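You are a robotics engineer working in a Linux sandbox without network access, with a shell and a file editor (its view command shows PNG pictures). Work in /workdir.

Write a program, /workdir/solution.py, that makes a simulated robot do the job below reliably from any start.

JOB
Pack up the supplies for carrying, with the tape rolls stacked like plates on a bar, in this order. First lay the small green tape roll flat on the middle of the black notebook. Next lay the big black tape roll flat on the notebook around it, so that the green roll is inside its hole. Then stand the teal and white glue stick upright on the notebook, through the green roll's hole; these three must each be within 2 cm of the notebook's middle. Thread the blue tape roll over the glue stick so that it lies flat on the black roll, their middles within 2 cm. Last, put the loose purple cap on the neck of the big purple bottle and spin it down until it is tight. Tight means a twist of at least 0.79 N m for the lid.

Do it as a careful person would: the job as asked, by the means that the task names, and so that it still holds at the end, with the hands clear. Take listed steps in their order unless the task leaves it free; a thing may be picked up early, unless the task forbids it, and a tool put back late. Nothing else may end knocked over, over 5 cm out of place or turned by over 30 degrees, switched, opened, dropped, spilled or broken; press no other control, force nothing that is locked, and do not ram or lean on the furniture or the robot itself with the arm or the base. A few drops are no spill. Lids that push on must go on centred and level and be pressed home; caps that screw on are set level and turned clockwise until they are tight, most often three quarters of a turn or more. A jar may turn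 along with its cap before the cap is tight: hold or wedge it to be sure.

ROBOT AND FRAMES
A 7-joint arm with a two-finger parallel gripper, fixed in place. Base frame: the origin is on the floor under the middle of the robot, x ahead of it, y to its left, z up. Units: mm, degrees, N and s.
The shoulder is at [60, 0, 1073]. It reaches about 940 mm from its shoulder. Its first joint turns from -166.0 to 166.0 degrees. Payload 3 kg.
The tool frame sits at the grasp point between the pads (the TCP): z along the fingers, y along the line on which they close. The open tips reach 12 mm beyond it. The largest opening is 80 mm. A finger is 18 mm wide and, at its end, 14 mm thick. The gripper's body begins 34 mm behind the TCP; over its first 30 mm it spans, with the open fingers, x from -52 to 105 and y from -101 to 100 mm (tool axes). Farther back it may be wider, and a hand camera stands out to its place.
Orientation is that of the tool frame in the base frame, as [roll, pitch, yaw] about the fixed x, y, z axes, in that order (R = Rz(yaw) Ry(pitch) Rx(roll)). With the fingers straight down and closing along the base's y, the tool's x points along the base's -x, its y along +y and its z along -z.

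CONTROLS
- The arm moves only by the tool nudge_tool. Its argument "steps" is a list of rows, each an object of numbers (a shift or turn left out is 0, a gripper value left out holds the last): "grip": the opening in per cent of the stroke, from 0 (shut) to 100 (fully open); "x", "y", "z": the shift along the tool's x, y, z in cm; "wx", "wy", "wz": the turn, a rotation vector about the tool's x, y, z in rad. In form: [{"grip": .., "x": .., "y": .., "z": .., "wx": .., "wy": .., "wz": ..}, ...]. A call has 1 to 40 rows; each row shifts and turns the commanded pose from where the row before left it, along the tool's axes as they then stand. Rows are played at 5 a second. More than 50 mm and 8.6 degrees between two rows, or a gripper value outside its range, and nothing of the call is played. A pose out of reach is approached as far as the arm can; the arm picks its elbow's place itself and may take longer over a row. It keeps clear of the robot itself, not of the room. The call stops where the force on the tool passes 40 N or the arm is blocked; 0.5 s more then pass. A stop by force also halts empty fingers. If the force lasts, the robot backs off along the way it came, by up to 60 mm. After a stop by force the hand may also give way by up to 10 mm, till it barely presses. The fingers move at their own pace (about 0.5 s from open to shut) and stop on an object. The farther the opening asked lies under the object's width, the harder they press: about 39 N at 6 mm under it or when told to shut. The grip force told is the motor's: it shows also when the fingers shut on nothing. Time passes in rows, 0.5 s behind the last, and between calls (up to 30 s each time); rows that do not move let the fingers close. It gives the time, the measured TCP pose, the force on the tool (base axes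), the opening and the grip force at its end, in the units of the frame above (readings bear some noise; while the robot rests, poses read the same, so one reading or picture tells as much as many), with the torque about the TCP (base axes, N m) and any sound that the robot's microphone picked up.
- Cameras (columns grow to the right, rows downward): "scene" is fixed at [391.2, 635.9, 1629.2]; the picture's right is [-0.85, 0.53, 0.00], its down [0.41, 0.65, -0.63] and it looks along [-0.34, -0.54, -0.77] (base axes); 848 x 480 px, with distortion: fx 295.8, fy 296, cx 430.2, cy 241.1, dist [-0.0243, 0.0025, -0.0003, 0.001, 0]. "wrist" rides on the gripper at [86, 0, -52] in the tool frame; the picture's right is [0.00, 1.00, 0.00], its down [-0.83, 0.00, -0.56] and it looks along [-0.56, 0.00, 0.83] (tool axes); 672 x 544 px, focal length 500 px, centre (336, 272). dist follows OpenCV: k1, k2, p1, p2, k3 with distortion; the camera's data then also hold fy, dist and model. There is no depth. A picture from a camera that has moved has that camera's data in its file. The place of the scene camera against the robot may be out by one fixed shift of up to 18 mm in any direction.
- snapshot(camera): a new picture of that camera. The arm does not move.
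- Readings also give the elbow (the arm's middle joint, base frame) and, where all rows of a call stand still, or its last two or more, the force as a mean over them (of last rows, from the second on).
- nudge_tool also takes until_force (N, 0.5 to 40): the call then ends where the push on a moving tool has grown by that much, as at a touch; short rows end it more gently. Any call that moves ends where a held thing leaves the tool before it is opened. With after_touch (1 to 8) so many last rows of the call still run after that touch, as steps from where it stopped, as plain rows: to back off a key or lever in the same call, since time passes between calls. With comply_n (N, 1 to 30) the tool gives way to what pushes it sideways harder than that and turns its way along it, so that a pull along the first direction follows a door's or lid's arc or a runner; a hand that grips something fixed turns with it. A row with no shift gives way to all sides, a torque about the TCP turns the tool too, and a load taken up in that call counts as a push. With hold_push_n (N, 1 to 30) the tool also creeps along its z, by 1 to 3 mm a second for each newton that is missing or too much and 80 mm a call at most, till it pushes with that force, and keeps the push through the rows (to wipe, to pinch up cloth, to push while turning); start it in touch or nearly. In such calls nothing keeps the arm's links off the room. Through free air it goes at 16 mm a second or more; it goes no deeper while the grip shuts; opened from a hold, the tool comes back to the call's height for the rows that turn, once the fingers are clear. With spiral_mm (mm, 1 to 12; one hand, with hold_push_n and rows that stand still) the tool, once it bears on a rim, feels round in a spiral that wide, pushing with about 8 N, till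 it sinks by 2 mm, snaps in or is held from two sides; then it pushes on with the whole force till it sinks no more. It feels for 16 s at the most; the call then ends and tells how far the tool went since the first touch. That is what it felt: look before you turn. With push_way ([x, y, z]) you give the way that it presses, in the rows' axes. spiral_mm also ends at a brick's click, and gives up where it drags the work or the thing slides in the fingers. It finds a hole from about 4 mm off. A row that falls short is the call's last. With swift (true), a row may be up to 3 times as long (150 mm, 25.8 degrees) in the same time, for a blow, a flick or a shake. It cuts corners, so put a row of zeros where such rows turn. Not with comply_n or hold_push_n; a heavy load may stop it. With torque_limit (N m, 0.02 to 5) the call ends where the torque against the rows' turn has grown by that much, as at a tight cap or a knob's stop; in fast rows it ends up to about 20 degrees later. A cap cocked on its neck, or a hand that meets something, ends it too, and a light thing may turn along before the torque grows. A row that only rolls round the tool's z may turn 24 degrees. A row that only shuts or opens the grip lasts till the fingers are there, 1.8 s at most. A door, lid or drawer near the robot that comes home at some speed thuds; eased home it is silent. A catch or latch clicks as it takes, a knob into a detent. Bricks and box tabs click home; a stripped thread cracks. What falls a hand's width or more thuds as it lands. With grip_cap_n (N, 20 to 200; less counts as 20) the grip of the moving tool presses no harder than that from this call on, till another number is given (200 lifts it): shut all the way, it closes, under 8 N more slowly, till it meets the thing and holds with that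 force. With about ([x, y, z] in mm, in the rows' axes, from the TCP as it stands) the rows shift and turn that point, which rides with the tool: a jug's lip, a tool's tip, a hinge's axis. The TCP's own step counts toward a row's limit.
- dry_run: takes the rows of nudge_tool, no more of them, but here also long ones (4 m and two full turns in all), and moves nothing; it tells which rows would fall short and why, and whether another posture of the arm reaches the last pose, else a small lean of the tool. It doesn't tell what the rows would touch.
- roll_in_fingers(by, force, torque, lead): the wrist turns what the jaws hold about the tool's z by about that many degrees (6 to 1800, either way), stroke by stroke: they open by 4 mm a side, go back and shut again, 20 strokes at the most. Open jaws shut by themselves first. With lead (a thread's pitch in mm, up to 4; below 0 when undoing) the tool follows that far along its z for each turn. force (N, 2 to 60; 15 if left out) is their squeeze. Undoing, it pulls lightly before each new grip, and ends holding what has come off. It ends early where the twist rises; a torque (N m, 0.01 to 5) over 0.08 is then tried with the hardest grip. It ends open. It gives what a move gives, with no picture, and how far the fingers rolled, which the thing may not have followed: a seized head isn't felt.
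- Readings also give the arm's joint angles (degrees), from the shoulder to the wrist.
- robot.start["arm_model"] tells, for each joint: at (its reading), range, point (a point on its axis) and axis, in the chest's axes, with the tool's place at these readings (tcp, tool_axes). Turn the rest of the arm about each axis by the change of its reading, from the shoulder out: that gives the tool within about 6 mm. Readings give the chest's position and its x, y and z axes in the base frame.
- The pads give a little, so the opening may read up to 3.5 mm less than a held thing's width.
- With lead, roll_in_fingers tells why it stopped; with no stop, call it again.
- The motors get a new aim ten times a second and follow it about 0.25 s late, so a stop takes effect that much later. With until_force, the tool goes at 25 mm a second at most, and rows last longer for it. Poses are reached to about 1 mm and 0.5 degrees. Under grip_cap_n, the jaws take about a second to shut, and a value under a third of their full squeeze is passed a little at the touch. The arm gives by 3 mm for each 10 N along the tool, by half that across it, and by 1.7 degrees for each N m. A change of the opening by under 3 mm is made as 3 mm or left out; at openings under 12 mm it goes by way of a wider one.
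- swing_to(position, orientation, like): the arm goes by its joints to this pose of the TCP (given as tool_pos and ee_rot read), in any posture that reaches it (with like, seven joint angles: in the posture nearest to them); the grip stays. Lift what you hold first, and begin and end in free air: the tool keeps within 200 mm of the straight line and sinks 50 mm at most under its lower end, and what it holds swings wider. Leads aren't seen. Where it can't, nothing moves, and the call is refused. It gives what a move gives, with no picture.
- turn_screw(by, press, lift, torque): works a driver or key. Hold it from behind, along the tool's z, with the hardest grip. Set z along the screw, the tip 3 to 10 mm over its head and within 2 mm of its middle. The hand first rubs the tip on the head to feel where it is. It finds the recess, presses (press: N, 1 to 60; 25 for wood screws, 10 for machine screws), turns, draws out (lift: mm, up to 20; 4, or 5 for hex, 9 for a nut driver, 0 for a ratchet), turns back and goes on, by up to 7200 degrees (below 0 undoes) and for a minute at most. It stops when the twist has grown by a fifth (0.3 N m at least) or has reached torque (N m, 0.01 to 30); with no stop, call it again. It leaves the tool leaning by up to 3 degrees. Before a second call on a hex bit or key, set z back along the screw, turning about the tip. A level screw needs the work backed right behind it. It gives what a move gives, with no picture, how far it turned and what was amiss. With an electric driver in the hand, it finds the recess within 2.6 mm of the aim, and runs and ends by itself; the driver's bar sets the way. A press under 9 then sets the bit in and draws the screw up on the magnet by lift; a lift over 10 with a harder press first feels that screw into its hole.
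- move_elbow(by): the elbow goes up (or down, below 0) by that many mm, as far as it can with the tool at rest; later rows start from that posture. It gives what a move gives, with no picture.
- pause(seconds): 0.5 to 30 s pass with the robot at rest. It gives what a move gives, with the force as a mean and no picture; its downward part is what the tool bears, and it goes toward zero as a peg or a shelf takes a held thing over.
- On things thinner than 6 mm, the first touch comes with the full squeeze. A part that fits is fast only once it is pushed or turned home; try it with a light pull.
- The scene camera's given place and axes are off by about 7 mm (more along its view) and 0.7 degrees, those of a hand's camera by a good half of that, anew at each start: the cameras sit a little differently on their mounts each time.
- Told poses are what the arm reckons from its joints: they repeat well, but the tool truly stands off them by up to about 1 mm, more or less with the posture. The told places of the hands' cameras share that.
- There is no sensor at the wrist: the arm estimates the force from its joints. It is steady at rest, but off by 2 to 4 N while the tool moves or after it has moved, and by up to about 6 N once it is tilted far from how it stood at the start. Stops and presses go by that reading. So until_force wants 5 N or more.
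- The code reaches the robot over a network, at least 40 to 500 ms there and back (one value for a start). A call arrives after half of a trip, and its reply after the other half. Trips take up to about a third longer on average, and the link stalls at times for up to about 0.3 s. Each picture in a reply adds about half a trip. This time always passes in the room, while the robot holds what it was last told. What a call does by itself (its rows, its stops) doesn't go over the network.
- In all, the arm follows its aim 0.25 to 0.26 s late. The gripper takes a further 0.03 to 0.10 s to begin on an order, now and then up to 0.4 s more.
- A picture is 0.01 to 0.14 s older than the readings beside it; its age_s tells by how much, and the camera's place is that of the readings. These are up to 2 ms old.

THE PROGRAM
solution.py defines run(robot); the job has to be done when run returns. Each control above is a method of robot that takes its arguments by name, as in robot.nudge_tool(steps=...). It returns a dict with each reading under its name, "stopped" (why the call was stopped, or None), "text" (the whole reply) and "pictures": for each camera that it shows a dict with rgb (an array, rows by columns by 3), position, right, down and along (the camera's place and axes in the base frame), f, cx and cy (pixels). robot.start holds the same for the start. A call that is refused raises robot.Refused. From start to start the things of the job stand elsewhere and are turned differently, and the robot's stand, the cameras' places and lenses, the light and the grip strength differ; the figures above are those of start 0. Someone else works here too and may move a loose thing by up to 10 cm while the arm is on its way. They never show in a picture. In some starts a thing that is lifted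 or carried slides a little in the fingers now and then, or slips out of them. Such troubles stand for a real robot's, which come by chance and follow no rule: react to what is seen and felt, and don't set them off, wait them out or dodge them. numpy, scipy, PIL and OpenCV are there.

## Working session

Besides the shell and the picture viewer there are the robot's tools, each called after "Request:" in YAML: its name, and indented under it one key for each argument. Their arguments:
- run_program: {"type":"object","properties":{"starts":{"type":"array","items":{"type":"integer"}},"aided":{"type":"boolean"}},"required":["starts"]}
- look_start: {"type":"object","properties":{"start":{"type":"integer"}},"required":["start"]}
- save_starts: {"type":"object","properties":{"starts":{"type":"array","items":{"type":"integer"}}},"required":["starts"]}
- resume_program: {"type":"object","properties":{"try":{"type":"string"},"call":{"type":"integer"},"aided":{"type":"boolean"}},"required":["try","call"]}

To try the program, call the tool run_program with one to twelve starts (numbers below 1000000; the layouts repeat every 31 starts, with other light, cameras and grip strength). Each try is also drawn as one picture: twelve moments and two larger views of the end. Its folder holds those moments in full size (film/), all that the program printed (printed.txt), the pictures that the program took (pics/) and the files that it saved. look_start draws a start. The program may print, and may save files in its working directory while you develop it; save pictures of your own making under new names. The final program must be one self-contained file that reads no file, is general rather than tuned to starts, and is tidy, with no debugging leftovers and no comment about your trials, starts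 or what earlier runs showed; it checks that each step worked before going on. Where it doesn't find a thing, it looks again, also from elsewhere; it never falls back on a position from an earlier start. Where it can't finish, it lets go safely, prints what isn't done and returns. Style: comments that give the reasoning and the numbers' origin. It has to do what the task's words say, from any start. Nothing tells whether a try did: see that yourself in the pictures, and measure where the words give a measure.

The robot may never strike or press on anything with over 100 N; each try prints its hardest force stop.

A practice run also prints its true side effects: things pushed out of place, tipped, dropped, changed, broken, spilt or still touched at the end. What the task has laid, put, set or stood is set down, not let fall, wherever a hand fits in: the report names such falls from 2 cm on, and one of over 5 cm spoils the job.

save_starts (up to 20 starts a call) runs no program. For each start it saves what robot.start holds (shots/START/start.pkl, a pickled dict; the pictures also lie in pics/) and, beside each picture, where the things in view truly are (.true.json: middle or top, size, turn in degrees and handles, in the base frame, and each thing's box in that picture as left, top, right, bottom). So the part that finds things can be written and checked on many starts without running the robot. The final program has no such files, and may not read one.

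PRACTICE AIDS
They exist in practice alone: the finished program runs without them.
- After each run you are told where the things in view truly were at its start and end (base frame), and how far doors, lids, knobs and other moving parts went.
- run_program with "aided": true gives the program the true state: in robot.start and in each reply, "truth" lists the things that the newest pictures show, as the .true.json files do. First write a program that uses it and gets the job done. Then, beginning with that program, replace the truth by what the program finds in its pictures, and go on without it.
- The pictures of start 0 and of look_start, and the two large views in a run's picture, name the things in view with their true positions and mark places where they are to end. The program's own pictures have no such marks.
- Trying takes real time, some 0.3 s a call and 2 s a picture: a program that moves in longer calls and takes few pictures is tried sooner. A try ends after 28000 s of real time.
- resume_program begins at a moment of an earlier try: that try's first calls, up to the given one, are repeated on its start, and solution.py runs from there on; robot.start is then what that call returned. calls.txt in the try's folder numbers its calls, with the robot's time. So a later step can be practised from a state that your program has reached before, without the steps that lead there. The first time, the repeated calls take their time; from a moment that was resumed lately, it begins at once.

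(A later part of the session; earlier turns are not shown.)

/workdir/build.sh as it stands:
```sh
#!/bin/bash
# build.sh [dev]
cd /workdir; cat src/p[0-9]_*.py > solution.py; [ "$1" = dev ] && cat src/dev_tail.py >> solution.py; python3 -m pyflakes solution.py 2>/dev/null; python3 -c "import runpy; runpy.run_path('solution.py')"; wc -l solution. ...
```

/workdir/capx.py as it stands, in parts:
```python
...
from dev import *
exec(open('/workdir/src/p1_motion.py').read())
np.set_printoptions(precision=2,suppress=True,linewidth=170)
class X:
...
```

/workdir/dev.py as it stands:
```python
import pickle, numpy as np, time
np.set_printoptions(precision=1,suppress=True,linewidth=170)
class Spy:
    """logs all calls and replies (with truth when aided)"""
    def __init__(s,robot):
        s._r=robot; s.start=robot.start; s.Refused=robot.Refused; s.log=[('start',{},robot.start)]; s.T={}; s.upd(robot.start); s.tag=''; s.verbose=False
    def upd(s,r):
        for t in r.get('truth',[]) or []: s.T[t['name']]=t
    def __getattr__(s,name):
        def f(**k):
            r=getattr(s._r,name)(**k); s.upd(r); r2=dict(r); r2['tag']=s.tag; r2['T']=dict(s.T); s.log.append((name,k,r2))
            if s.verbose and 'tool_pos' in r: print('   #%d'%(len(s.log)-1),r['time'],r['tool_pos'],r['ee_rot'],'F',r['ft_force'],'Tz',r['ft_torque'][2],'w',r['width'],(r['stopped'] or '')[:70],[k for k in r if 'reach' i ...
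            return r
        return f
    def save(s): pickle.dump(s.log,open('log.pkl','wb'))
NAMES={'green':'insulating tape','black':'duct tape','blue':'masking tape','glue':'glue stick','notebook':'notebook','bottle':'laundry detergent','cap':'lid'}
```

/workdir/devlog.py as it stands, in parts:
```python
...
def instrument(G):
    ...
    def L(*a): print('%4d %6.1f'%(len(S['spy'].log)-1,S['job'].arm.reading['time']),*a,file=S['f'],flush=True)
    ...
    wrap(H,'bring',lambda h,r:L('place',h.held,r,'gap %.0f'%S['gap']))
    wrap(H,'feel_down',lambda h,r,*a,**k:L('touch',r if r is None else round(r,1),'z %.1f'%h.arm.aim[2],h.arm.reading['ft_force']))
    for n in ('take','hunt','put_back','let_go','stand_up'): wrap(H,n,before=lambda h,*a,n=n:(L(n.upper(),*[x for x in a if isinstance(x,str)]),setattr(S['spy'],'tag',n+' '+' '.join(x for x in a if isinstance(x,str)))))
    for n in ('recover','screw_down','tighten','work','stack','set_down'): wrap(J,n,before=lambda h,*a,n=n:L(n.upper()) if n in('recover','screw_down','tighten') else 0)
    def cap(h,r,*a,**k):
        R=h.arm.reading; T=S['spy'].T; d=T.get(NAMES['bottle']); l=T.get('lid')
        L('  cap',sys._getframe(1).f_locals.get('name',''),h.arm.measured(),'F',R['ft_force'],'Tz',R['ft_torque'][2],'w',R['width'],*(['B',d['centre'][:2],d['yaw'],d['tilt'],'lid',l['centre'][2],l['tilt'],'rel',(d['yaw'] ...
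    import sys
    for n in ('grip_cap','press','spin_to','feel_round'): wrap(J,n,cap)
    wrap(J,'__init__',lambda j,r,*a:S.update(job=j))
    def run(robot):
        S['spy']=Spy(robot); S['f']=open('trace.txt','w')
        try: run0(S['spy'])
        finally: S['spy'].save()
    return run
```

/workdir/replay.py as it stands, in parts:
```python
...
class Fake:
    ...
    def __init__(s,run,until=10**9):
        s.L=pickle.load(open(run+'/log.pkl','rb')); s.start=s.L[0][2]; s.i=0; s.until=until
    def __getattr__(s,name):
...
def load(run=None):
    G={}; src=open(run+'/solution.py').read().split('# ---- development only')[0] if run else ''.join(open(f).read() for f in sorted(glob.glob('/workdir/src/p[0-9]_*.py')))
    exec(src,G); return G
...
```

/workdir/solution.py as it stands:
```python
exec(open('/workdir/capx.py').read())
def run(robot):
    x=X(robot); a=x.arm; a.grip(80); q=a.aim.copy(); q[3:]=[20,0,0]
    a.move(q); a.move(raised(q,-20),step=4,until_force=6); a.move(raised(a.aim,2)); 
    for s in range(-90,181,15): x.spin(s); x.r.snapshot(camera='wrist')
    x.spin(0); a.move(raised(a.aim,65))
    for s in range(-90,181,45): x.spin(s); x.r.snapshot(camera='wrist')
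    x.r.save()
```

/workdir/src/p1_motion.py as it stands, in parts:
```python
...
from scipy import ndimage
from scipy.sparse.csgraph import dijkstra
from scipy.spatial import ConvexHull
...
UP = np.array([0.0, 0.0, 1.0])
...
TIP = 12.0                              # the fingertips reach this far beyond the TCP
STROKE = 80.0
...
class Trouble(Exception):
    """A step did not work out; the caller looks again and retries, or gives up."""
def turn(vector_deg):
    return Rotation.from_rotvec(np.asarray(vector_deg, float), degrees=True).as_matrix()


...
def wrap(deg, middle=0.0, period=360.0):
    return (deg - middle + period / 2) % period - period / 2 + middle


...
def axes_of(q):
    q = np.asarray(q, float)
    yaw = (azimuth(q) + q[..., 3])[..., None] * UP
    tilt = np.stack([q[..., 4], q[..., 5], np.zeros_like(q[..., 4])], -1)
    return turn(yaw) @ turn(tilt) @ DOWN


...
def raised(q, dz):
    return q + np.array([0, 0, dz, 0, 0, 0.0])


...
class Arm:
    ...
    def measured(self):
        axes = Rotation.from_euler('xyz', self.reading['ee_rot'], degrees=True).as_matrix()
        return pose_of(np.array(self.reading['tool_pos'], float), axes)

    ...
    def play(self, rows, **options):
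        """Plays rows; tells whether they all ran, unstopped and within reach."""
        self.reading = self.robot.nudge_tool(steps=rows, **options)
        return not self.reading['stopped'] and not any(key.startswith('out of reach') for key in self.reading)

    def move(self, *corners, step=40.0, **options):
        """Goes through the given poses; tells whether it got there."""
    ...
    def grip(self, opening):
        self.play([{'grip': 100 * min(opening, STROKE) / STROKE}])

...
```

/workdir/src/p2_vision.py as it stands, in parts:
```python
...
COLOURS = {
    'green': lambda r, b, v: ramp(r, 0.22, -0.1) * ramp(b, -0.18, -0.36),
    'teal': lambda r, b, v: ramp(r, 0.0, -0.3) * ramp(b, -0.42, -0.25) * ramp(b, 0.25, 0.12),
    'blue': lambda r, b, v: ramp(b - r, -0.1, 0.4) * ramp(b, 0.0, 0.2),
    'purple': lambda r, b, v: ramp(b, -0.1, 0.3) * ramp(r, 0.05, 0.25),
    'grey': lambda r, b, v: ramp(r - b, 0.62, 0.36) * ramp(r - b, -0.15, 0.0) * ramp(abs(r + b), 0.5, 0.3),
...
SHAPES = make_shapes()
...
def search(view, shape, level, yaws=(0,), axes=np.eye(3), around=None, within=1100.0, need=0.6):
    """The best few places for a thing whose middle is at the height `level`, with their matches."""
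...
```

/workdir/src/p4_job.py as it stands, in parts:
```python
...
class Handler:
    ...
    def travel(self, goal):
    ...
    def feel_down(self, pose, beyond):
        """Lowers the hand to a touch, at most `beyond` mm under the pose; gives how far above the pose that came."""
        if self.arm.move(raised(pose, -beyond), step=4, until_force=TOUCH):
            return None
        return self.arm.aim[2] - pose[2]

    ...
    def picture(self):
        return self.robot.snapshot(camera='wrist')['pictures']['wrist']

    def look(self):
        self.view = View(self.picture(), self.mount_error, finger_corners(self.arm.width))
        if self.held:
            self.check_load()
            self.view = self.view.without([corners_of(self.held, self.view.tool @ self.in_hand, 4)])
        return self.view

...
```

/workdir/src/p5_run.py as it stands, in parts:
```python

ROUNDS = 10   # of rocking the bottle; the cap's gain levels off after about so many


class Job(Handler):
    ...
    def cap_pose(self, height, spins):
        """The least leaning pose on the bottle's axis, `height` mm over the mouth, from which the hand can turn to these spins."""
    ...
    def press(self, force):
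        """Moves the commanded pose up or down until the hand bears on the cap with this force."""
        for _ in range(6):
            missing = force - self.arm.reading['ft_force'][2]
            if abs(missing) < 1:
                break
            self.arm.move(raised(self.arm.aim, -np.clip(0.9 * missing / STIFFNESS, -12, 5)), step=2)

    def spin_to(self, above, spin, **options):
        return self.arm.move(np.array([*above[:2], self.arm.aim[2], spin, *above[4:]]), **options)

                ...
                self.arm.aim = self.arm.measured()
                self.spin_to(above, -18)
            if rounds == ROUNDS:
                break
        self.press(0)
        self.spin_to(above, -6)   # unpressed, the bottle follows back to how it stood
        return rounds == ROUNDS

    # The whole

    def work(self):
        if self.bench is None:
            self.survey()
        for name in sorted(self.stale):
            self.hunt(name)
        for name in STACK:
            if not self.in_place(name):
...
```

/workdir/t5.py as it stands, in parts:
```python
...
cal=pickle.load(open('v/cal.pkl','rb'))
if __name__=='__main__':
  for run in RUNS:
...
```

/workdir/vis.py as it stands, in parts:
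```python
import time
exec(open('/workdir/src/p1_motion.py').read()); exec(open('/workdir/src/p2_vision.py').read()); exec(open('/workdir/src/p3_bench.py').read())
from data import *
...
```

```bash
cd /workdir; cp -r src /tmp/src_before_dial; python3 - <<'E'
import re
p='src/p2_vision.py'; s=open(p).read()
s+='''

class Dial:
    """Tells how the bottle is turned under the hand, from its outline in pictures taken at known spins."""

    def __init__(self, spins, views):
        self.spins = np.arange(min(spins) - 6, max(spins) + 6, 0.25)
        self.known, self.depths = spins, np.array([self.depth(view) for view in views])

    @staticmethod
    def depth(view):
        """How far each pixel lies inside the bottle's outline; the picture's last quarter shows only cap and fingers."""
        patches = ndimage.label(COLOURS['purple'](*view.channels)[:len(view.free) * 3 // 4] > 0.5)[0]
        inside = ndimage.binary_fill_holes(patches == 1 + np.argmax(np.bincount(patches.ravel(), minlength=2)[1:]))
        return ndimage.distance_transform_edt(inside) - ndimage.distance_transform_edt(~inside)

    def read(self, view):
        """The spin at which the bottle, as it stood at first, looked like this."""
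        outline = np.abs(self.depth(view)) <= 1
        misfits = interp1d(self.known, self.depths[:, outline], axis=0, fill_value='extrapolate')(self.spins)
        misfits -= np.clip(np.median(misfits, 1, keepdims=True), -4, 4)   # the hand may be a little higher or lower
        return float(self.spins[np.argmin(np.minimum(np.abs(misfits), 8).mean(1))])
'''
open(p,'w').write(s)
p='src/p1_motion.py'; s=open(p).read()
s=s.replace("from scipy.sparse.csgraph","from scipy.interpolate import interp1d\nfrom scipy.sparse.csgraph")
open(p,'w').write(s)
p='src/p5_run.py'; s=open(p).read()
s=s.replace('''ROUNDS = 10   # of rocking the bottle; the cap's gain levels off after about so many
''','''SPAN = 14.0      # degrees each way in a stroke, so that a bottle that turns along stays within the 30 allowed
TIGHT = 0.79     # N m, as the job asks
SEAL = 0.046     # N m for each degree that the cap is turned past its seat
FOOTING = 0.0133   # N m that the counter holds of the bottle's turning for each newton on it
WEIGHT = 17.0    # N, of the bottle
''')
a=s.index("    def spin_to(self"); b=s.index("    # The whole")
s=s[:a]+'''    def spin_to(self, spin):
        return self.arm.move(np.array([*self.arm.aim[:3], spin, *self.arm.aim[4:]]))

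    def grip_cap(self, above, spin):
        """Takes the cap with the palm on its top: the palm carries the push and leaves the pads' friction for the twist."""
        self.arm.grip(STROKE)
        self.go(np.array([*above[:3], *self.arm.aim[3:]]), np.array([*above[:3], spin, *above[4:]]))
        self.press(12)
        self.arm.grip(0)
        if abs(self.arm.width - GRIPS['cap'].width) > 3:
            self.capped = False
            self.stale |= {'cap', 'mouth'}
            raise Trouble('the cap is not on the bottle')

    def screw_down(self):
        """Turns the cap clockwise, stroke by stroke, till the bottle turns along; then tightens it."""
        top = SHAPES['cap'].height - 3.5
        clear = self.cap_pose(top + TIP + 20, [0])
        self.travel(clear)
        self.go(self.cap_pose(top - PALM + 16, (-SPAN, SPAN + 4)), step=10)
        self.feel_down(self.arm.aim, 30)
        above = raised(self.arm.aim, 3)
        self.go(above)
        spins = np.linspace(-SPAN, SPAN, 5)
        dial = Dial(spins, [self.look() for spin in spins if self.spin_to(spin) or True])
        for _ in range(int(400 / SPAN)):   # two full turns and more
            self.grip_cap(above, SPAN)
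            self.spin_to(-SPAN)
            stood = dial.read(self.look())
            if stood > 3 - SPAN:
                self.press(0)
                self.spin_to(stood)   # unpressed, the bottle follows back to how it stood
                self.tight = self.tighten(above, dial)
                if self.tight is not None:
                    break
        self.arm.grip(STROKE)
        self.go(np.array([*above[:3], *self.arm.aim[3:]]), clear, step=10)
        if not self.tight:
            raise Trouble('the cap does not get tight')

    def tighten(self, above, dial):
        """Tightens a cap that has reached its seat; tells whether the twist is there.

        The one hand cannot hold the bottle too, so it presses the bottle onto the counter."""
        self.grip_cap(above, 10)
        push = 30.0   # calls stop at 40 N, and the estimate runs up to 8 N high in swift rows
        self.press(push)
        self.spin_to(-8)
        stood = first = dial.read(self.look())
        twist = slipping = FOOTING * (WEIGHT + push)
        # The bottle slides before the cap is tight. So it is rocked: back from rest, and at once sharply clockwise.
        # Its inertia adds to the twist at each sharp turn, and the cap keeps what it gains, up to 1 N m or so.
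        axis = np.radians(axes_of(self.arm.aim).T @ UP)
        rows = [dict(zip(('wx', 'wy', 'wz'), map(float, angle * axis))) for angle in (25.5, -25.5, 0)]
        for _ in range(16 * (first > -5)):
            self.press(push)
            if not self.arm.play(rows * 13, swift=True):
                push -= 1
                self.arm.aim = self.arm.measured()
                self.spin_to(-8)
            stood = dial.read(self.look())
            twist = slipping + SEAL * (first - stood)
            if twist > 1.25 * TIGHT:
                break
        self.press(0)
        self.spin_to(stood)
        return twist >= TIGHT if first > -5 else None

'''+s[b:]
open(p,'w').write(s)

p='devlog.py'; s=open(p).read()
s=s.replace("    wrap(J,'__init__'","""    def dial(d,r,v):
        h=S['job']; R=h.arm.reading; T=S['spy'].T; b=T.get(NAMES['bottle']); l=T.get('lid'); m=h.arm.measured()
        L('  dial %.2f spin %.1f'%(r,m[3]),'Fz',R['ft_force'][2],'Tz',R['ft_torque'][2],'defl %.1f'%(m[2]-h.arm.aim[2]),'z %.1f'%m[2],*(['Byaw',b['yaw'],'rel',(b['yaw']-l['yaw'])%360] if b and l else []))
    wrap(G['Dial'],'read',dial)
    import os
    mode=open('/workdir/mode.txt').read().split() if os.path.exists('/workdir/mode.txt') else []
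    if 'caponly' in mode: J.in_place=lambda h,n:True
    wrap(J,'__init__'""")
s=s.replace("for n in ('grip_cap','press','spin_to','feel_round')","for n in ('grip_cap','feel_round')")
open(p,'w').write(s)
E
echo caponly > mode.txt; ./build.sh dev
```

```text
1197 solution.py
```

Request:
run_program:
  starts: [37,50]
  aided: true

```text
start 37: the program ran to its end; ended at 302 s after 215 calls; force stops 0; side effects: none; picture: runs/038_start37/film.png
truly, at the start (base frame, mm): insulating tape middle [260.0, 397.0, 919.0], turned -143.0 degrees; notebook middle [509.0, 368.0, 916.0], turned 45.0 degrees; duct tape middle [808.0, 97.0, 934.0], turned 58.0 degrees; glue stick middle [473.0, 185.0, 958.0], turned 127.0 degrees; masking tape middle [605.0, 133.0, 922.0], turned -135.0 degrees; laundry detergent middle [363.0, 499.0, 1051.0], turned -150.0 degrees
truly, at the end (base frame, mm): insulating tape middle [260.0, 397.0, 919.0], turned -143.0 degrees; notebook middle [509.0, 368.0, 916.0], turned 45.0 degrees; duct tape middle [808.0, 97.0, 934.0], turned 58.0 degrees; glue stick middle [473.0, 185.0, 958.0], turned 127.0 degrees; masking tape middle [605.0, 133.0, 922.0], turned -135.0 degrees; laundry detergent middle [364.0, 498.0, 1051.0], turned -149.0 degrees; lid middle [364.0, 498.0, 1177.0], turned 131.0 degrees; tape measure middle [481.0, 608.0, 943.0], turned 115.0 degrees; door key middle [369.0, 697.0, 911.0], turned 75.0 degrees; pencil middle [622.0, 453.0, 914.0], turned 127.0 degrees; marker pen middle [665.0, 509.0, 919.0], turned 142.0 degrees
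truly, parts that move: tool drawer slides from 0 (shut) to 420 (open) mm: 0 at the start, 0 to 0 on the way, 0 at the end; tape drawer slides from 0 (shut) to 420 (open) mm: 0 at the start, 0 to 0 on the way, 0 at the end
Done.

start 50: the program ran to its end; ended at 302 s after 176 calls; force stops 0; side effects: none; picture: runs/038_start50/film.png
truly, at the start (base frame, mm): insulating tape middle [274.0, 514.0, 919.0], turned -124.0 degrees; notebook middle [571.0, 346.0, 916.0], turned 29.0 degrees; duct tape middle [855.0, 363.0, 934.0], turned -149.0 degrees; glue stick middle [430.0, 290.0, 958.0], turned -68.0 degrees; masking tape middle [750.0, 63.0, 922.0], turned -36.0 degrees; laundry detergent middle [238.0, 745.0, 1051.0], turned -34.0 degrees
truly, at the end (base frame, mm): insulating tape middle [274.0, 514.0, 919.0], turned -124.0 degrees; notebook middle [571.0, 346.0, 916.0], turned 29.0 degrees; duct tape middle [855.0, 363.0, 934.0], turned -149.0 degrees; glue stick middle [430.0, 290.0, 958.0], turned -68.0 degrees; masking tape middle [750.0, 63.0, 922.0], turned -36.0 degrees; laundry detergent middle [238.0, 743.0, 1051.0], turned -34.0 degrees; lid middle [238.0, 743.0, 1179.0], turned 15.0 degrees; door key middle [404.0, 732.0, 911.0], turned 75.0 degrees; microfibre cloth middle [311.0, 980.0, 911.0], its own corners [[328.0, 783.0, 912.0], [497.0, 980.0, 911.0], [301.0, 1158.0, 911.0], [131.0, 961.0, 911.0]], 100% lying open; tape measure middle [517.0, 643.0, 943.0], turned 115.0 degrees
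truly, parts that move: tool drawer slides from 0 (shut) to 420 (open) mm: 0 at the start, 0 to 0 on the way, 0 at the end; tape drawer slides from 0 (shut) to 420 (open) mm: 0 at the start, 0 to 0 on the way, 0 at the end
Done.
```

```bash
cd /workdir; for s in 37 50; do echo == $s; grep -A80 SCREW_DOWN runs/038_start$s/trace.txt | cut -c1-190; done
```

```text
== 37
  45   70.1 SCREW_DOWN
  46   71.2 travel [ 364.   499.4 1230.4    0.     0.     0. ] elbow 0
  48   74.7 touch -14.7 z 1165.7 [0.4, 0.2, 0.6]
  67   88.4   cap grip_cap [ 363.9  500.1 1165.3   13.8    0.    -0.2] F [1.8, 1.0, 11.7] Tz 0.0 w 57.4 B [363.0, 499.0] -150.0 0 lid 1179.0 0 rel 177.0 
  69   90.0   dial -14.00 spin -14.3 Fz 11.8 Tz 0.09 defl 6.2 z 1165.0 Byaw -150.0 rel 205.0
  77   98.8   cap grip_cap [ 363.7  499.9 1165.2   13.6   -0.    -0.2] F [-0.2, -0.9, 11.3] Tz 0.23 w 57.4 B [363.0, 499.0] -150.0 0 lid 1179.0 0 rel 205.0 
  79  100.4   dial -14.00 spin -14.5 Fz 11.8 Tz 0.14 defl 5.7 z 1164.9 Byaw -150.0 rel 233.0
  88  110.1   cap grip_cap [ 363.8  500.  1164.9   13.6   -0.1   -0.4] F [1.7, -1.1, 12.9] Tz 0.19 w 57.0 B [363.0, 499.0] -150.0 0 lid 1179.0 0 rel 233.0 
  90  111.6   dial -13.75 spin -14.2 Fz 9.9 Tz 0.1 defl 5.4 z 1164.5 Byaw -150.0 rel 261.0
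  98  120.5   cap grip_cap [ 363.7  499.6 1164.5   13.5   -0.1   -0.4] F [-0.5, -1.6, 11.2] Tz 0.13 w 57.0 B [363.0, 499.0] -150.0 0 lid 1179.0 0 rel 261.0 
 100  122.1   dial -13.50 spin -14.2 Fz 10.1 Tz 0.14 defl 5.6 z 1164.2 Byaw -150.0 rel 289.0
 109  132.0   cap grip_cap [ 364.   500.  1164.1   13.9   -0.2   -0.2] F [-0.7, -0.6, 12.2] Tz 0.1 w 56.6 B [363.0, 499.0] -150.0 0 lid 1178.0 0 rel 289.0 
 111  133.6   dial -13.50 spin -14.1 Fz 11.1 Tz 0.06 defl 5.7 z 1163.8 Byaw -150.0 rel 317.0
 120  143.4   cap grip_cap [ 364.   500.2 1163.8   13.5   -0.1   -0.4] F [-0.1, 0.7, 10.7] Tz 0.1 w 56.2 B [363.0, 499.0] -150.0 0 lid 1178.0 0 rel 317.0 
 122  145.0   dial -13.75 spin -14.0 Fz 12.3 Tz 0.13 defl 5.4 z 1163.4 Byaw -150.0 rel 345.0
 131  154.8   cap grip_cap [ 363.9  499.6 1163.8   13.5   -0.1   -0.3] F [0.0, -1.9, 10.7] Tz 0.05 w 56.2 B [363.0, 499.0] -150.0 0 lid 1178.0 0 rel 345.0 
 133  156.4   dial -13.50 spin -14.4 Fz 12.7 Tz 0.07 defl 5.9 z 1163.5 Byaw -150.0 rel 12.0
 142  166.3   cap grip_cap [ 363.8  499.8 1163.4   13.6   -0.2   -0.3] F [-0.6, -1.2, 10.4] Tz 0.17 w 56.6 B [363.0, 499.0] -150.0 0 lid 1177.0 0 rel 12.0 
 144  167.8   dial -13.50 spin -14.3 Fz 9.7 Tz 0.12 defl 5.3 z 1163.1 Byaw -150.0 rel 40.0
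 153  177.7   cap grip_cap [ 363.9  499.9 1163.    13.5   -0.1   -0.4] F [0.0, -1.8, 10.5] Tz 0.15 w 57.0 B [363.0, 499.0] -150.0 0 lid 1177.0 0 rel 40.0 
 155  179.3   dial -10.50 spin -14.0 Fz 7.9 Tz 0.33 defl 5.4 z 1162.8 Byaw -153.0 rel 65.0
 161  184.1 TIGHTEN
 170  193.5   cap grip_cap [ 364.3  499.4 1162.8    9.9   -0.    -0.3] F [-0.1, -1.0, 10.6] Tz 0.08 w 56.2 B [364.0, 499.0] -150.0 0 lid 1177.0 0 rel 64.0 
 178  199.8   dial 4.00 spin -7.3 Fz 28.4 Tz 0.61 defl 16.2 z 1162.7 Byaw -159.0 rel 72.0
 181  209.3   dial 1.75 spin -7.4 Fz 28.8 Tz 0.5 defl 16.6 z 1162.6 Byaw -157.0 rel 74.0
 185  219.5   dial 0.50 spin -7.1 Fz 30.2 Tz 0.51 defl 17.2 z 1162.6 Byaw -155.0 rel 76.0
 187  228.2   dial -0.25 spin -7.3 Fz 29.7 Tz 0.47 defl 17.0 z 1162.4 Byaw -155.0 rel 76.0
 189  237.0   dial -1.50 spin -7.5 Fz 30.6 Tz 0.34 defl 17.1 z 1162.5 Byaw -154.0 rel 77.0
 191  245.7   dial -1.75 spin -7.6 Fz 30.3 Tz 0.46 defl 17.1 z 1162.5 Byaw -154.0 rel 78.0
 193  254.4   dial -2.50 spin -7.2 Fz 30.4 Tz 0.72 defl 17.2 z 1162.6 Byaw -153.0 rel 78.0
 195  263.1   dial -2.75 spin -7.4 Fz 31.5 Tz 0.56 defl 17.2 z 1162.6 Byaw -153.0 rel 78.0
 199  273.4   dial -3.25 spin -7.6 Fz 28.5 Tz 0.43 defl 16.3 z 1162.5 Byaw -152.0 rel 80.0
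 203  283.6   dial -3.50 spin -7.6 Fz 29.5 Tz 0.45 defl 17.2 z 1162.5 Byaw -152.0 rel 80.0
 205  292.4   dial -4.00 spin -7.3 Fz 30.0 Tz 0.56 defl 17.2 z 1162.5 Byaw -151.0 rel 80.0
== 50
  44   74.3 SCREW_DOWN
  45   75.7 travel [ 238.3  743.8 1232.6    0.     0.   -18. ] elbow 3
  47   79.2 touch -12.9 z 1169.7 [1.1, 0.6, 2.6]
  66   94.5   cap grip_cap [ 237.9  743.5 1169.3   14.1   -0.2  -11.9] F [0.4, -0.9, 10.0] Tz 0.24 w 57.1 B [238.0, 746.0] -34.0 0 lid 1179.0 0 rel 269.0 
  68   96.1   dial -9.25 spin -13.6 Fz 9.2 Tz 0.32 defl 5.9 z 1168.9 Byaw -34.0 rel 297.0
  73  100.6 TIGHTEN
  82  110.1   cap grip_cap [ 238.   743.9 1168.8   10.    -0.1  -12. ] F [0.4, 0.8, 10.0] Tz 0.19 w 56.1 B [238.0, 746.0] -34.0 0 lid 1179.0 0 rel 292.0 
  90  116.9   dial -4.00 spin -7.5 Fz 27.8 Tz 0.23 defl 18.9 z 1168.7 Byaw -34.0 rel 309.0
  93  126.4   dial -5.00 spin -7.8 Fz 28.9 Tz 0.23 defl 19.7 z 1168.9 Byaw -34.0 rel 309.0
  96  135.8   dial -6.00 spin -7.8 Fz 26.1 Tz 0.28 defl 20.0 z 1168.9 Byaw -34.0 rel 309.0
 100  146.1   dial -6.50 spin -7.7 Fz 27.1 Tz 0.12 defl 20.1 z 1169.0 Byaw -34.0 rel 309.0
 103  155.6   dial -7.00 spin -7.8 Fz 31.6 Tz 0.21 defl 20.9 z 1169.0 Byaw -34.0 rel 309.0
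 111  169.2   dial -8.00 spin -7.6 Fz 32.0 Tz 0.12 defl 20.8 z 1169.0 Byaw -34.0 rel 309.0
 116  180.3   dial -8.25 spin -7.8 Fz 26.4 Tz 0.11 defl 18.4 z 1169.1 Byaw -34.0 rel 309.0
 124  193.8   dial -8.50 spin -7.8 Fz 28.8 Tz 0.17 defl 20.6 z 1169.1 Byaw -34.0 rel 309.0
 132  207.4   dial -8.50 spin -7.7 Fz 30.6 Tz 0.32 defl 21.0 z 1169.1 Byaw -34.0 rel 309.0
 134  216.0   dial -9.25 spin -7.7 Fz 30.0 Tz 0.09 defl 21.0 z 1169.1 Byaw -34.0 rel 309.0
 136  224.7   dial -9.75 spin -7.8 Fz 32.9 Tz 0.11 defl 21.0 z 1169.1 Byaw -34.0 rel 309.0
 140  235.0   dial -10.00 spin -7.9 Fz 32.1 Tz 0.23 defl 20.5 z 1169.1 Byaw -34.0 rel 309.0
 148  248.6   dial -9.75 spin -7.6 Fz 29.2 Tz 0.09 defl 20.8 z 1169.1 Byaw -34.0 rel 308.0
 150  257.2   dial -10.00 spin -7.8 Fz 31.1 Tz 0.09 defl 20.8 z 1169.1 Byaw -34.0 rel 308.0
 153  266.7   dial -10.25 spin -7.9 Fz 28.8 Tz 0.21 defl 20.5 z 1169.1 Byaw -34.0 rel 309.0
 159  278.6   dial -10.50 spin -7.8 Fz 33.5 Tz 0.01 defl 20.3 z 1169.1 Byaw -34.0 rel 309.0
 166  291.3   dial -10.75 spin -7.8 Fz 28.4 Tz 0.27 defl 20.8 z 1169.1 Byaw -34.0 rel 309.0
```

```bash
cd /workdir; cat > dialx.py <<'E'
import sys,pickle,cv2,numpy as np
from replay import *
G=load()
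def snaps(run):
    L=pickle.load(open(run+'/log.pkl','rb'))
    t=open(run+'/trace.txt').read().split('\n')
    i0=[int(l.split()[0]) for l in t if 'SCREW_DOWN' in l][0]
    return L,[i for i in range(i0,len(L)) if L[i][0]=='snapshot']
if __name__=='__main__':
    L,ix=snaps(sys.argv[1]); ims=[]
    for i in ix[:8]+ix[-2:]:
        p=L[i][2]['pictures']['wrist']; v=G['View'](p); d=G['Dial'].depth(v); im=p['rgb'][:,:,::-1].copy()
        im[:len(d)][np.abs(d)<=1]=(0,255,0); cv2.putText(im,str(i),(5,30),0,1,(255,255,255),2); ims.append(cv2.resize(im,(336,272),interpolation=cv2.INTER_AREA))
        print(i,L[i][2]['tool_pos'],L[i][2]['ee_rot'])
    cv2.imwrite('tmp.png',np.vstack([np.hstack(ims[i:i+5]) for i in (0,5)]))
E
python3 dialx.py runs/038_start50
```

```text
Traceback (most recent call last):
  File "/workdir/dialx.py", line 14, in <module>
    print(i,L[i][2]['tool_pos'],L[i][2]['ee_rot'])
            ~~~~~~~^^^^^^^^^^^^
KeyError: 'tool_pos'
```

View /workdir/tmp.png

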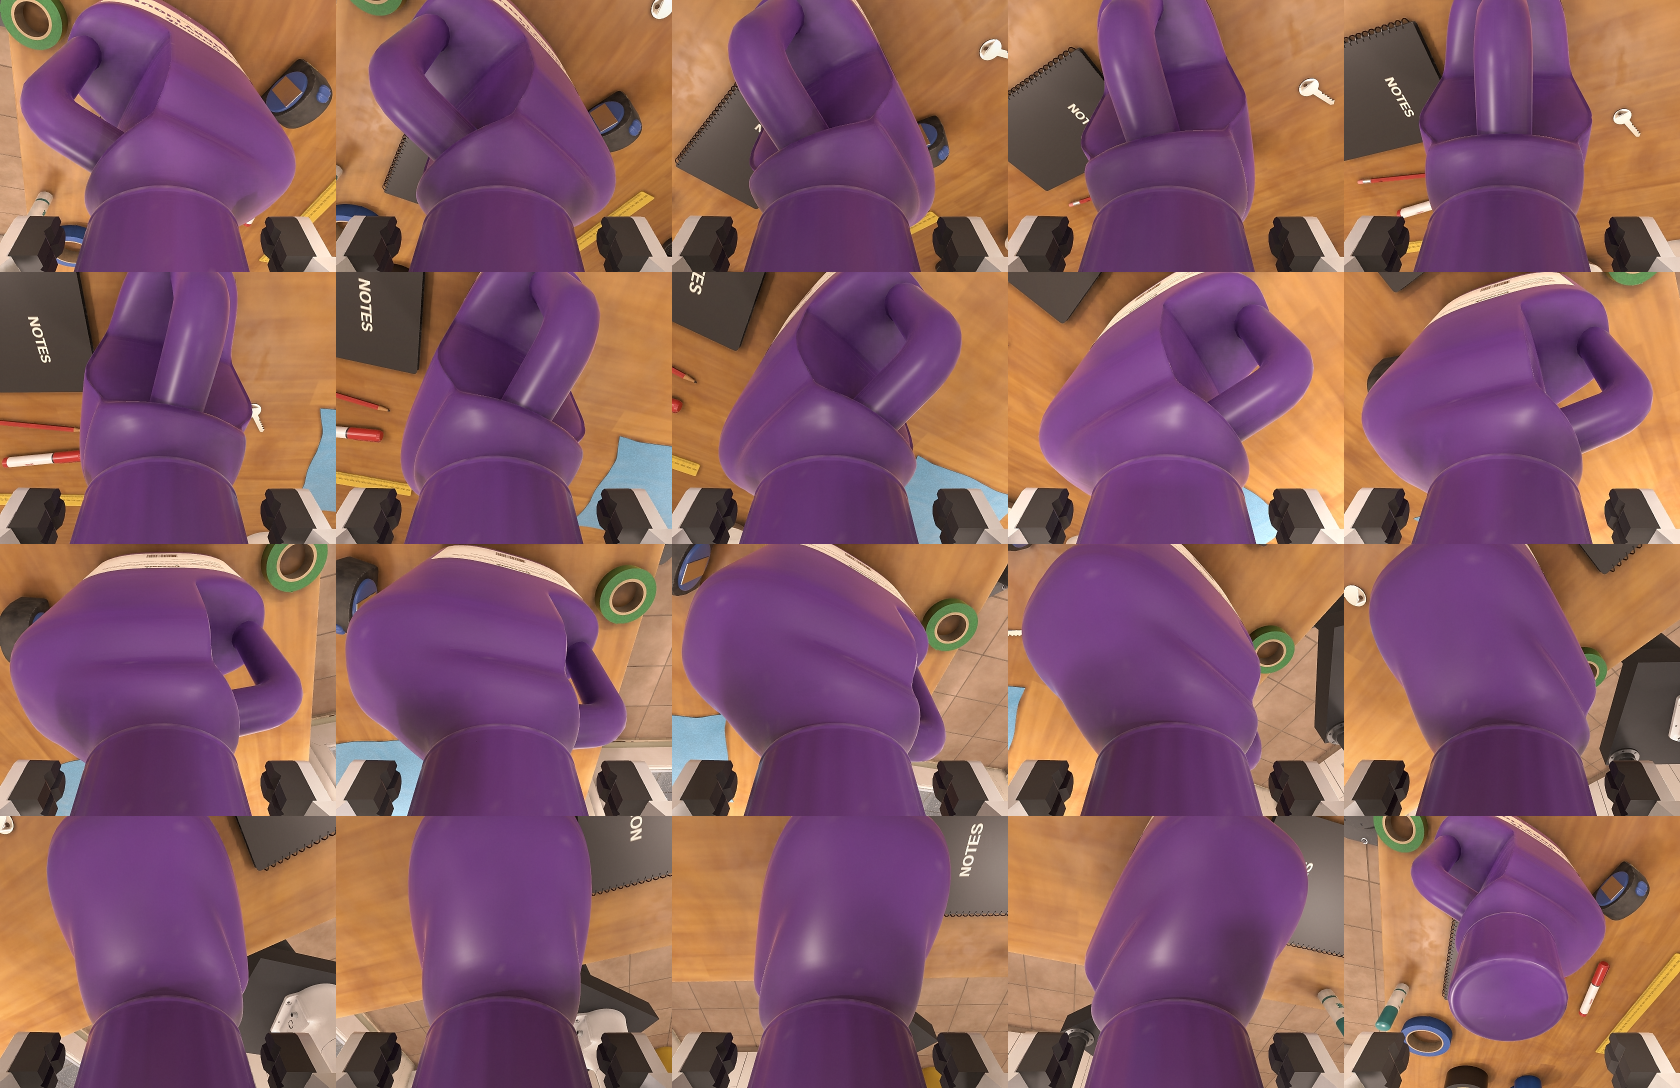

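```bash
cd /workdir; sed -i "s/print(i,L\[i\]\[2\]\['tool_pos'\],L\[i\]\[2\]\['ee_rot'\])/print(i,G['as_pose'](v.tool))/" dialx.py; python3 dialx.py runs/038_start50 && cp tmp.png v/dial50.png
```

```text
50 [ 238.2  743.3 1172.1  -14.    -0.2  -12.1]
52 [ 238.7  743.1 1172.5   -6.9   -0.2  -12.1]
54 [ 238.7  743.1 1172.4    0.4   -0.4  -12.1]
56 [ 238.8  743.  1172.2    7.3    0.1  -12.2]
58 [ 238.5  743.3 1172.1   14.1   -0.   -12.2]
68 [ 237.1  743.1 1168.8  -13.7   -0.   -11.9]
90 [ 237.4  742.6 1168.9   -7.6    0.2  -12.3]
93 [ 237.3  742.5 1168.7   -7.9    0.1  -12.6]
159 [ 237.9  743.2 1169.    -7.8    0.   -13.1]
166 [ 238.   742.9 1169.    -7.8    0.   -13. ]
```

View /workdir/v/dial50.png

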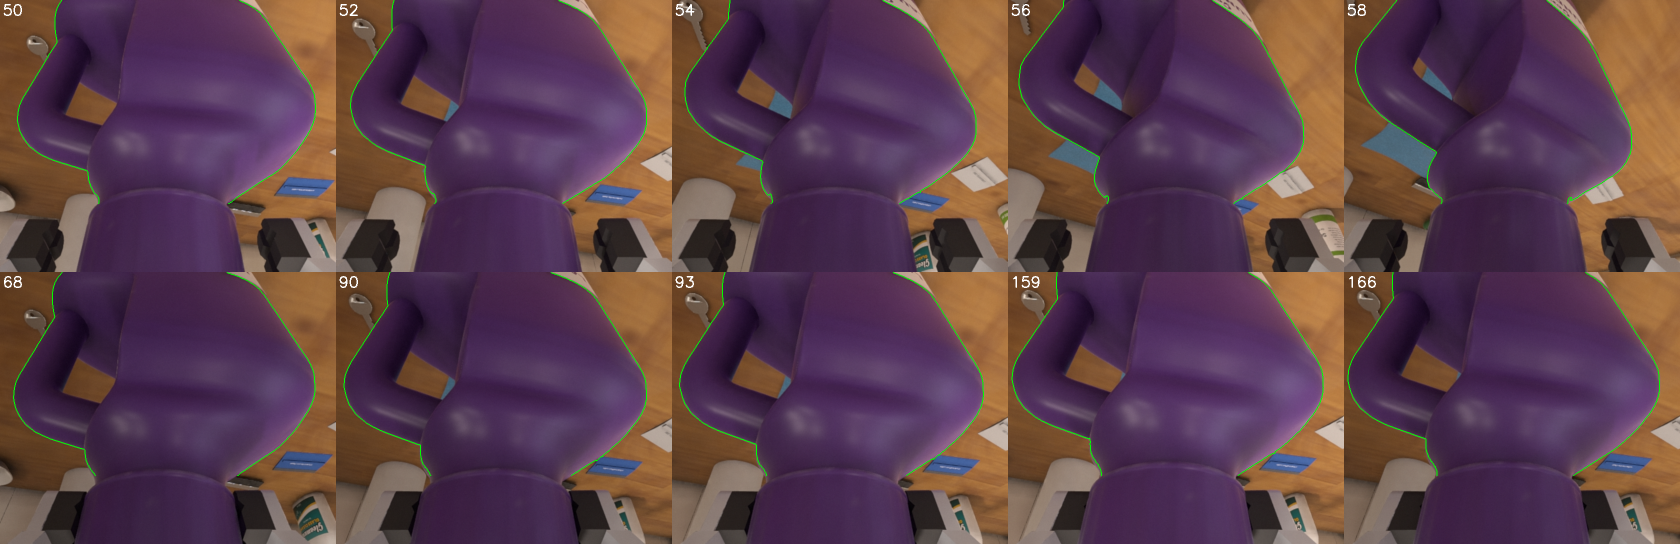

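```bash
cd /workdir; cat > solution.py <<'E'
exec(open('/workdir/capx.py').read())
def run(robot):
    x=X(robot); a=x.arm; a.grip(80); q=a.aim.copy(); q[3:]=[20,0,0]
    a.move(q); a.move(raised(q,-20),step=4,until_force=6); a.move(raised(a.aim,7)); base=a.aim.copy(); rng=np.random.default_rng(1)
    for lean,spins in ((0,range(-91,183,7)),(-16,range(182,-92,-7))):
        for k,s in enumerate(spins):
            q=np.array([*base[:2],base[2]+(8 if lean else 0),s,0,lean]); a.move(q); x.r.tag='ref %d %d'%(lean,s); x.r.snapshot(camera='wrist')
            d=np.array([*rng.normal(0,1.8,2),rng.uniform(-4.5,0),rng.uniform(-3,3),*rng.normal(0,0.5,2)])
            a.move(q+d); x.r.tag='test %d %d'%(lean,s); x.r.snapshot(camera='wrist')
        a.move(raised(a.aim,12))
    x.r.save()
E
```

```text
(no output)
```

Request:
resume_program:
  try: "runs/008_start6"
  call: 15
  aided: true

```text
start 6: the program ran to its end; ended at 303 s after 326 calls; force stops 0; side effects: none; picture: runs/039_start6/film.png
truly, at the start (base frame, mm): insulating tape middle [260.0, 397.0, 919.0], turned -143.0 degrees; notebook middle [509.0, 368.0, 916.0], turned 45.0 degrees; duct tape middle [808.0, 97.0, 934.0], turned 58.0 degrees; glue stick middle [473.0, 185.0, 958.0], turned 127.0 degrees; masking tape middle [605.0, 133.0, 922.0], turned -135.0 degrees; laundry detergent middle [363.0, 499.0, 1051.0], turned -150.0 degrees; lid middle [177.0, 573.0, 930.0], turned 45.0 degrees
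truly, at the end (base frame, mm): insulating tape middle [260.0, 397.0, 919.0], turned -143.0 degrees; notebook middle [509.0, 368.0, 916.0], turned 45.0 degrees; duct tape middle [808.0, 97.0, 934.0], turned 58.0 degrees; glue stick middle [473.0, 185.0, 958.0], turned 127.0 degrees; masking tape middle [605.0, 133.0, 922.0], turned -135.0 degrees; laundry detergent middle [363.0, 499.0, 1051.0], turned -150.0 degrees; lid middle [363.0, 499.0, 1177.0], turned -143.0 degrees; tape measure middle [481.0, 608.0, 943.0], turned 115.0 degrees; pencil middle [622.0, 453.0, 914.0], turned 127.0 degrees; marker pen middle [665.0, 509.0, 919.0], turned 142.0 degrees
```

```bash
cd /workdir; cat > dial2.py <<'E'
import sys,pickle,cv2,numpy as np,os
from replay import *
from scipy import ndimage
from scipy.interpolate import interp1d
G=load()
def sets():
    if os.path.exists('/tmp/dialsets.pkl'): return pickle.load(open('/tmp/dialsets.pkl','rb'))
    L=pickle.load(open('runs/039_start6/log.pkl','rb')); R={}
    for n,k,r in L:
        if n=='snapshot':
            t,lean,s=r['tag'].split(); v=G['View'](r['pictures']['wrist']); R[t,int(lean),int(s)]=(G['Dial'].depth(v).astype(np.float16),G['as_pose'](v.tool)[3])
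    pickle.dump(R,open('/tmp/dialsets.pkl','wb')); return R
def read(known,depths,d,mode,lam=1.0):
    d=d.astype(np.float32)
    rows,cols=np.nonzero(np.abs(d)<=1); rows,cols=rows[::3],cols[::3]
    gy,gx=np.gradient(cv2.GaussianBlur(d,(0,0),2)); nx,ny=gx[rows,cols],gy[rows,cols]
    u,v=(cols-336)/336,(rows-272)/272
    near=0.4+0.6*rows/400
    A={'none':None,'const':[np.ones_like(u)],'shift':[nx,ny,nx*u+ny*v],'near':[nx*near,ny*near,(nx*u+ny*v)*near],
       'both':[nx*near,ny*near,(nx*u+ny*v)*near,0.4*nx,0.4*ny],
       'both+':[nx*near,ny*near,(nx*u+ny*v)*near,0.4*nx,0.4*ny,0.1*np.ones_like(u)]}[mode]
    spins=np.arange(min(known)-6,max(known)+6,.25)
    M=interp1d(known,np.array([x[rows,cols] for x in depths],np.float32),axis=0,fill_value='extrapolate')(spins)
    if A is not None:
        A=np.array(A).T; P=np.linalg.solve(A.T@A+lam*np.eye(A.shape[1]),A.T); c=M@P.T; M=M-c@A.T
        cost=(M**2).sum(1)+lam*(c**2).sum(1)
    else: cost=(M**2).sum(1)
    return spins[np.argmin(cost)]
if __name__=='__main__':
    R=sets()
    for mode,lam in (('none',0),('shift',1),('near',1),('near',10),('both',1),('both',5),('both+',1),('both+',.2)):
      out=[]
      for lean in (0,-16):
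        ss=sorted(s for t,l,s in R if t=='ref' and l==lean); e=[]
        for i in range(2,len(ss)-2):
            ref=[R['ref',lean,s] for s in ss[i-2:i+3]]; d,s=R['test',lean,ss[i]]
            e.append(read([r[1] for r in ref],[r[0] for r in ref],d,mode,lam)-s)
        e=np.array(e); out.append('rms %.2f max %.2f'%(np.sqrt((e**2).mean()),np.abs(e).max()))
      print(mode,lam,out)
E
python3 dial2.py
```

```text
none 0 ['rms 2.42 max 6.56', 'rms 2.42 max 7.79']
shift 1 ['rms 0.90 max 4.15', 'rms 0.74 max 1.65']
near 1 ['rms 1.41 max 5.15', 'rms 1.27 max 2.90']
near 10 ['rms 1.42 max 5.15', 'rms 1.25 max 2.41']
both 1 ['rms 1.10 max 4.15', 'rms 1.12 max 2.15']
both 5 ['rms 1.25 max 4.90', 'rms 1.10 max 2.16']
both+ 1 ['rms 1.11 max 4.15', 'rms 1.14 max 2.15']
both+ 0.2 ['rms 1.05 max 3.40', 'rms 1.23 max 2.61']
```

```bash
cd /workdir; cat > dial3.py <<'E'
from dial2 import *
def read(known,depths,d,mode,lam=1.0,crop=400,its=0,c0=1.5):
    d=d.astype(np.float32)
    rows,cols=np.nonzero(np.abs(d[:crop])<=1); rows,cols=rows[::3],cols[::3]
    gy,gx=np.gradient(cv2.GaussianBlur(d,(0,0),2)); nx,ny=gx[rows,cols],gy[rows,cols]
    u,v=(cols-336)/336,(rows-272)/272
    near=0.7+0.3*rows/400
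    A={'shift':[nx,ny,nx*u+ny*v],'shiftc':[nx,ny,np.ones_like(u)],'xy':[nx,ny],'near':[nx*near,ny*near,(nx*u+ny*v)*near],'aff':[nx,ny,nx*u,ny*v]}[mode]
    spins=np.arange(min(known)-6,max(known)+6,.25)
    M=interp1d(known,np.array([x[rows,cols] for x in depths],np.float32),axis=0,fill_value='extrapolate')(spins)
    A=np.array(A).T; w=np.ones(len(A))
    for it in range(its+1):
        Aw=A*w[:,None]; P=np.linalg.solve(A.T@Aw+lam*np.eye(A.shape[1]),Aw.T); r=M-(M@P.T)@A.T
        k=np.argmin((r**2*w).sum(1)); w=1/(1+(r[k]/c0)**2)
    return spins[k]
if __name__=='__main__':
  R=sets()
  for mode,crop,its in (('shift',400,0),('shift',400,4),('shift',360,0),('shift',360,4),('shift',320,4),('shiftc',360,4),('xy',360,4),('near',360,4),('aff',360,4),('aff',400,4)):
      out=[];E=[]
      for lean in (0,-16):
        ss=sorted(s for t,l,s in R if t=='ref' and l==lean); e=[]
        for i in range(2,len(ss)-2):
            ref=[R['ref',lean,s] for s in ss[i-2:i+3]]; d,s=R['test',lean,ss[i]]
            e.append(read([r[1] for r in ref],[r[0] for r in ref],d,mode,1,crop,its)-s)
        e=np.array(e); out.append('rms %.2f max %.2f'%(np.sqrt((e**2).mean()),np.abs(e).max())); E.append(e)
      print(mode,crop,its,out)
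      if (mode,crop,its)==('shift',360,4): print(E[0]);print(E[1])
E
python3 dial3.py
```

```text
shift 400 0 ['rms 0.86 max 3.90', 'rms 0.74 max 1.65']
shift 400 4 ['rms 0.55 max 1.65', 'rms 0.60 max 1.16']
shift 360 0 ['rms 0.92 max 4.40', 'rms 0.65 max 1.33']
shift 360 4 ['rms 0.57 max 1.90', 'rms 0.58 max 1.16']
[-0.1 -0.1  0.1 -0.3  0.4 -0.6 -0.1 -0.4  0.1 -0.5  0.3  0.7  0.6  0.7  0.3  0.3  0.4 -0.   0.5  0.2 -0.1 -0.3  0.1 -0.4  0.8 -1.  -1.9  0.4  0.1 -0.1  0.6 -0.8  1.2
  0.1 -0.3  0.5]
[-1.1 -0.5 -1.1 -1.1 -0.7 -0.6  0.2 -0.5 -0.1 -0.4  0.8  0.4  0.8  1.2 -0.1 -0.5  0.2  0.   0.3 -0.1 -0.3  0.1 -0.   0.7 -0.6 -0.3  0.4 -1.2  0.5  0.3 -0.1  0.4  0.4
  0.2  0.6  0.3]
shift 320 4 ['rms 0.61 max 1.90', 'rms 0.57 max 1.15']
shiftc 360 4 ['rms 0.63 max 1.65', 'rms 0.62 max 1.45']
xy 360 4 ['rms 1.53 max 3.24', 'rms 2.05 max 6.95']
near 360 4 ['rms 0.81 max 2.40', 'rms 0.78 max 1.58']
aff 360 4 ['rms 0.69 max 1.74', 'rms 0.61 max 1.33']
aff 400 4 ['rms 0.66 max 1.74', 'rms 0.66 max 1.33']
```

```bash
cd /workdir; python3 - <<'E'
p='src/p2_vision.py'; s=open(p).read()
a=s.index("    def read(self, view):\n        \"\"\"The spin")
s=s[:a]+'''    def read(self, view):
        """The spin at which the bottle, as it stood at first, looked like this; good to about a degree."""
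        depth = self.depth(view)
        rows, columns = np.nonzero(np.abs(depth) <= 1)
        misfits = interp1d(self.known, self.depths[:, rows, columns], axis=0, fill_value='extrapolate')(self.spins)
        # Hand and bottle give by a few mm. That shifts and scales the outline, and must not pass for a turn.
        down, right = np.array(np.gradient(cv2.GaussianBlur(depth, (0, 0), 2)))[:, rows, columns]
        gives, weights = np.column_stack([down, right, down * rows + right * columns]), np.ones(len(rows))
        for _ in range(5):   # parts of the outline that fit badly count ever less
            rest = misfits - (misfits * weights) @ np.linalg.pinv(gives * weights[:, None]).T @ gives.T
            best = np.argmin(np.sum((rest * weights) ** 2, 1))
            weights = 1 / np.hypot(1, rest[best] / 1.5)
        return float(self.spins[best])
'''
open(p,'w').write(s)
E
cat > dial4.py <<'E'
from dialx import *
import re
for run in sys.argv[1:]:
    L,ix=snaps(run); V=[G['View'](L[i][2]['pictures']['wrist']) for i in ix]
    D=G['Dial'](np.linspace(-14,14,5),V[:5]); t=[l for l in open(run+'/trace.txt') if ' dial ' in l]
    y0=float(re.search(r'Byaw (\S+)',t[0]).group(1))
    print(run,' '.join('%.1f/%.0f'%(G['as_pose'](v.tool)[3]-D.read(v),float(re.search(r'Byaw (\S+)',l).group(1))-y0) for v,l in zip(V[5:],t)))
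E
python3 dial4.py runs/038_start37 runs/038_start50
```

```text
runs/038_start37 -0.3/0 -0.5/0 -0.2/0 -0.2/0 -0.3/0 -0.2/0 -0.3/0 -0.2/0 -2.7/-3 -9.9/-9 -7.4/-7 -6.1/-5 -5.5/-5 -4.4/-4 -4.5/-4 -3.1/-3 -3.0/-3 -2.8/-2 -2.5/-2 -1.7/-1
runs/038_start50 0.3/0 0.4/0 0.4/0 0.7/0 0.7/0 0.9/0 0.9/0 0.6/0 1.0/0 0.8/0 0.8/0 0.9/0 0.8/0 0.9/0 0.7/0 0.8/0 0.7/0 0.7/0
```

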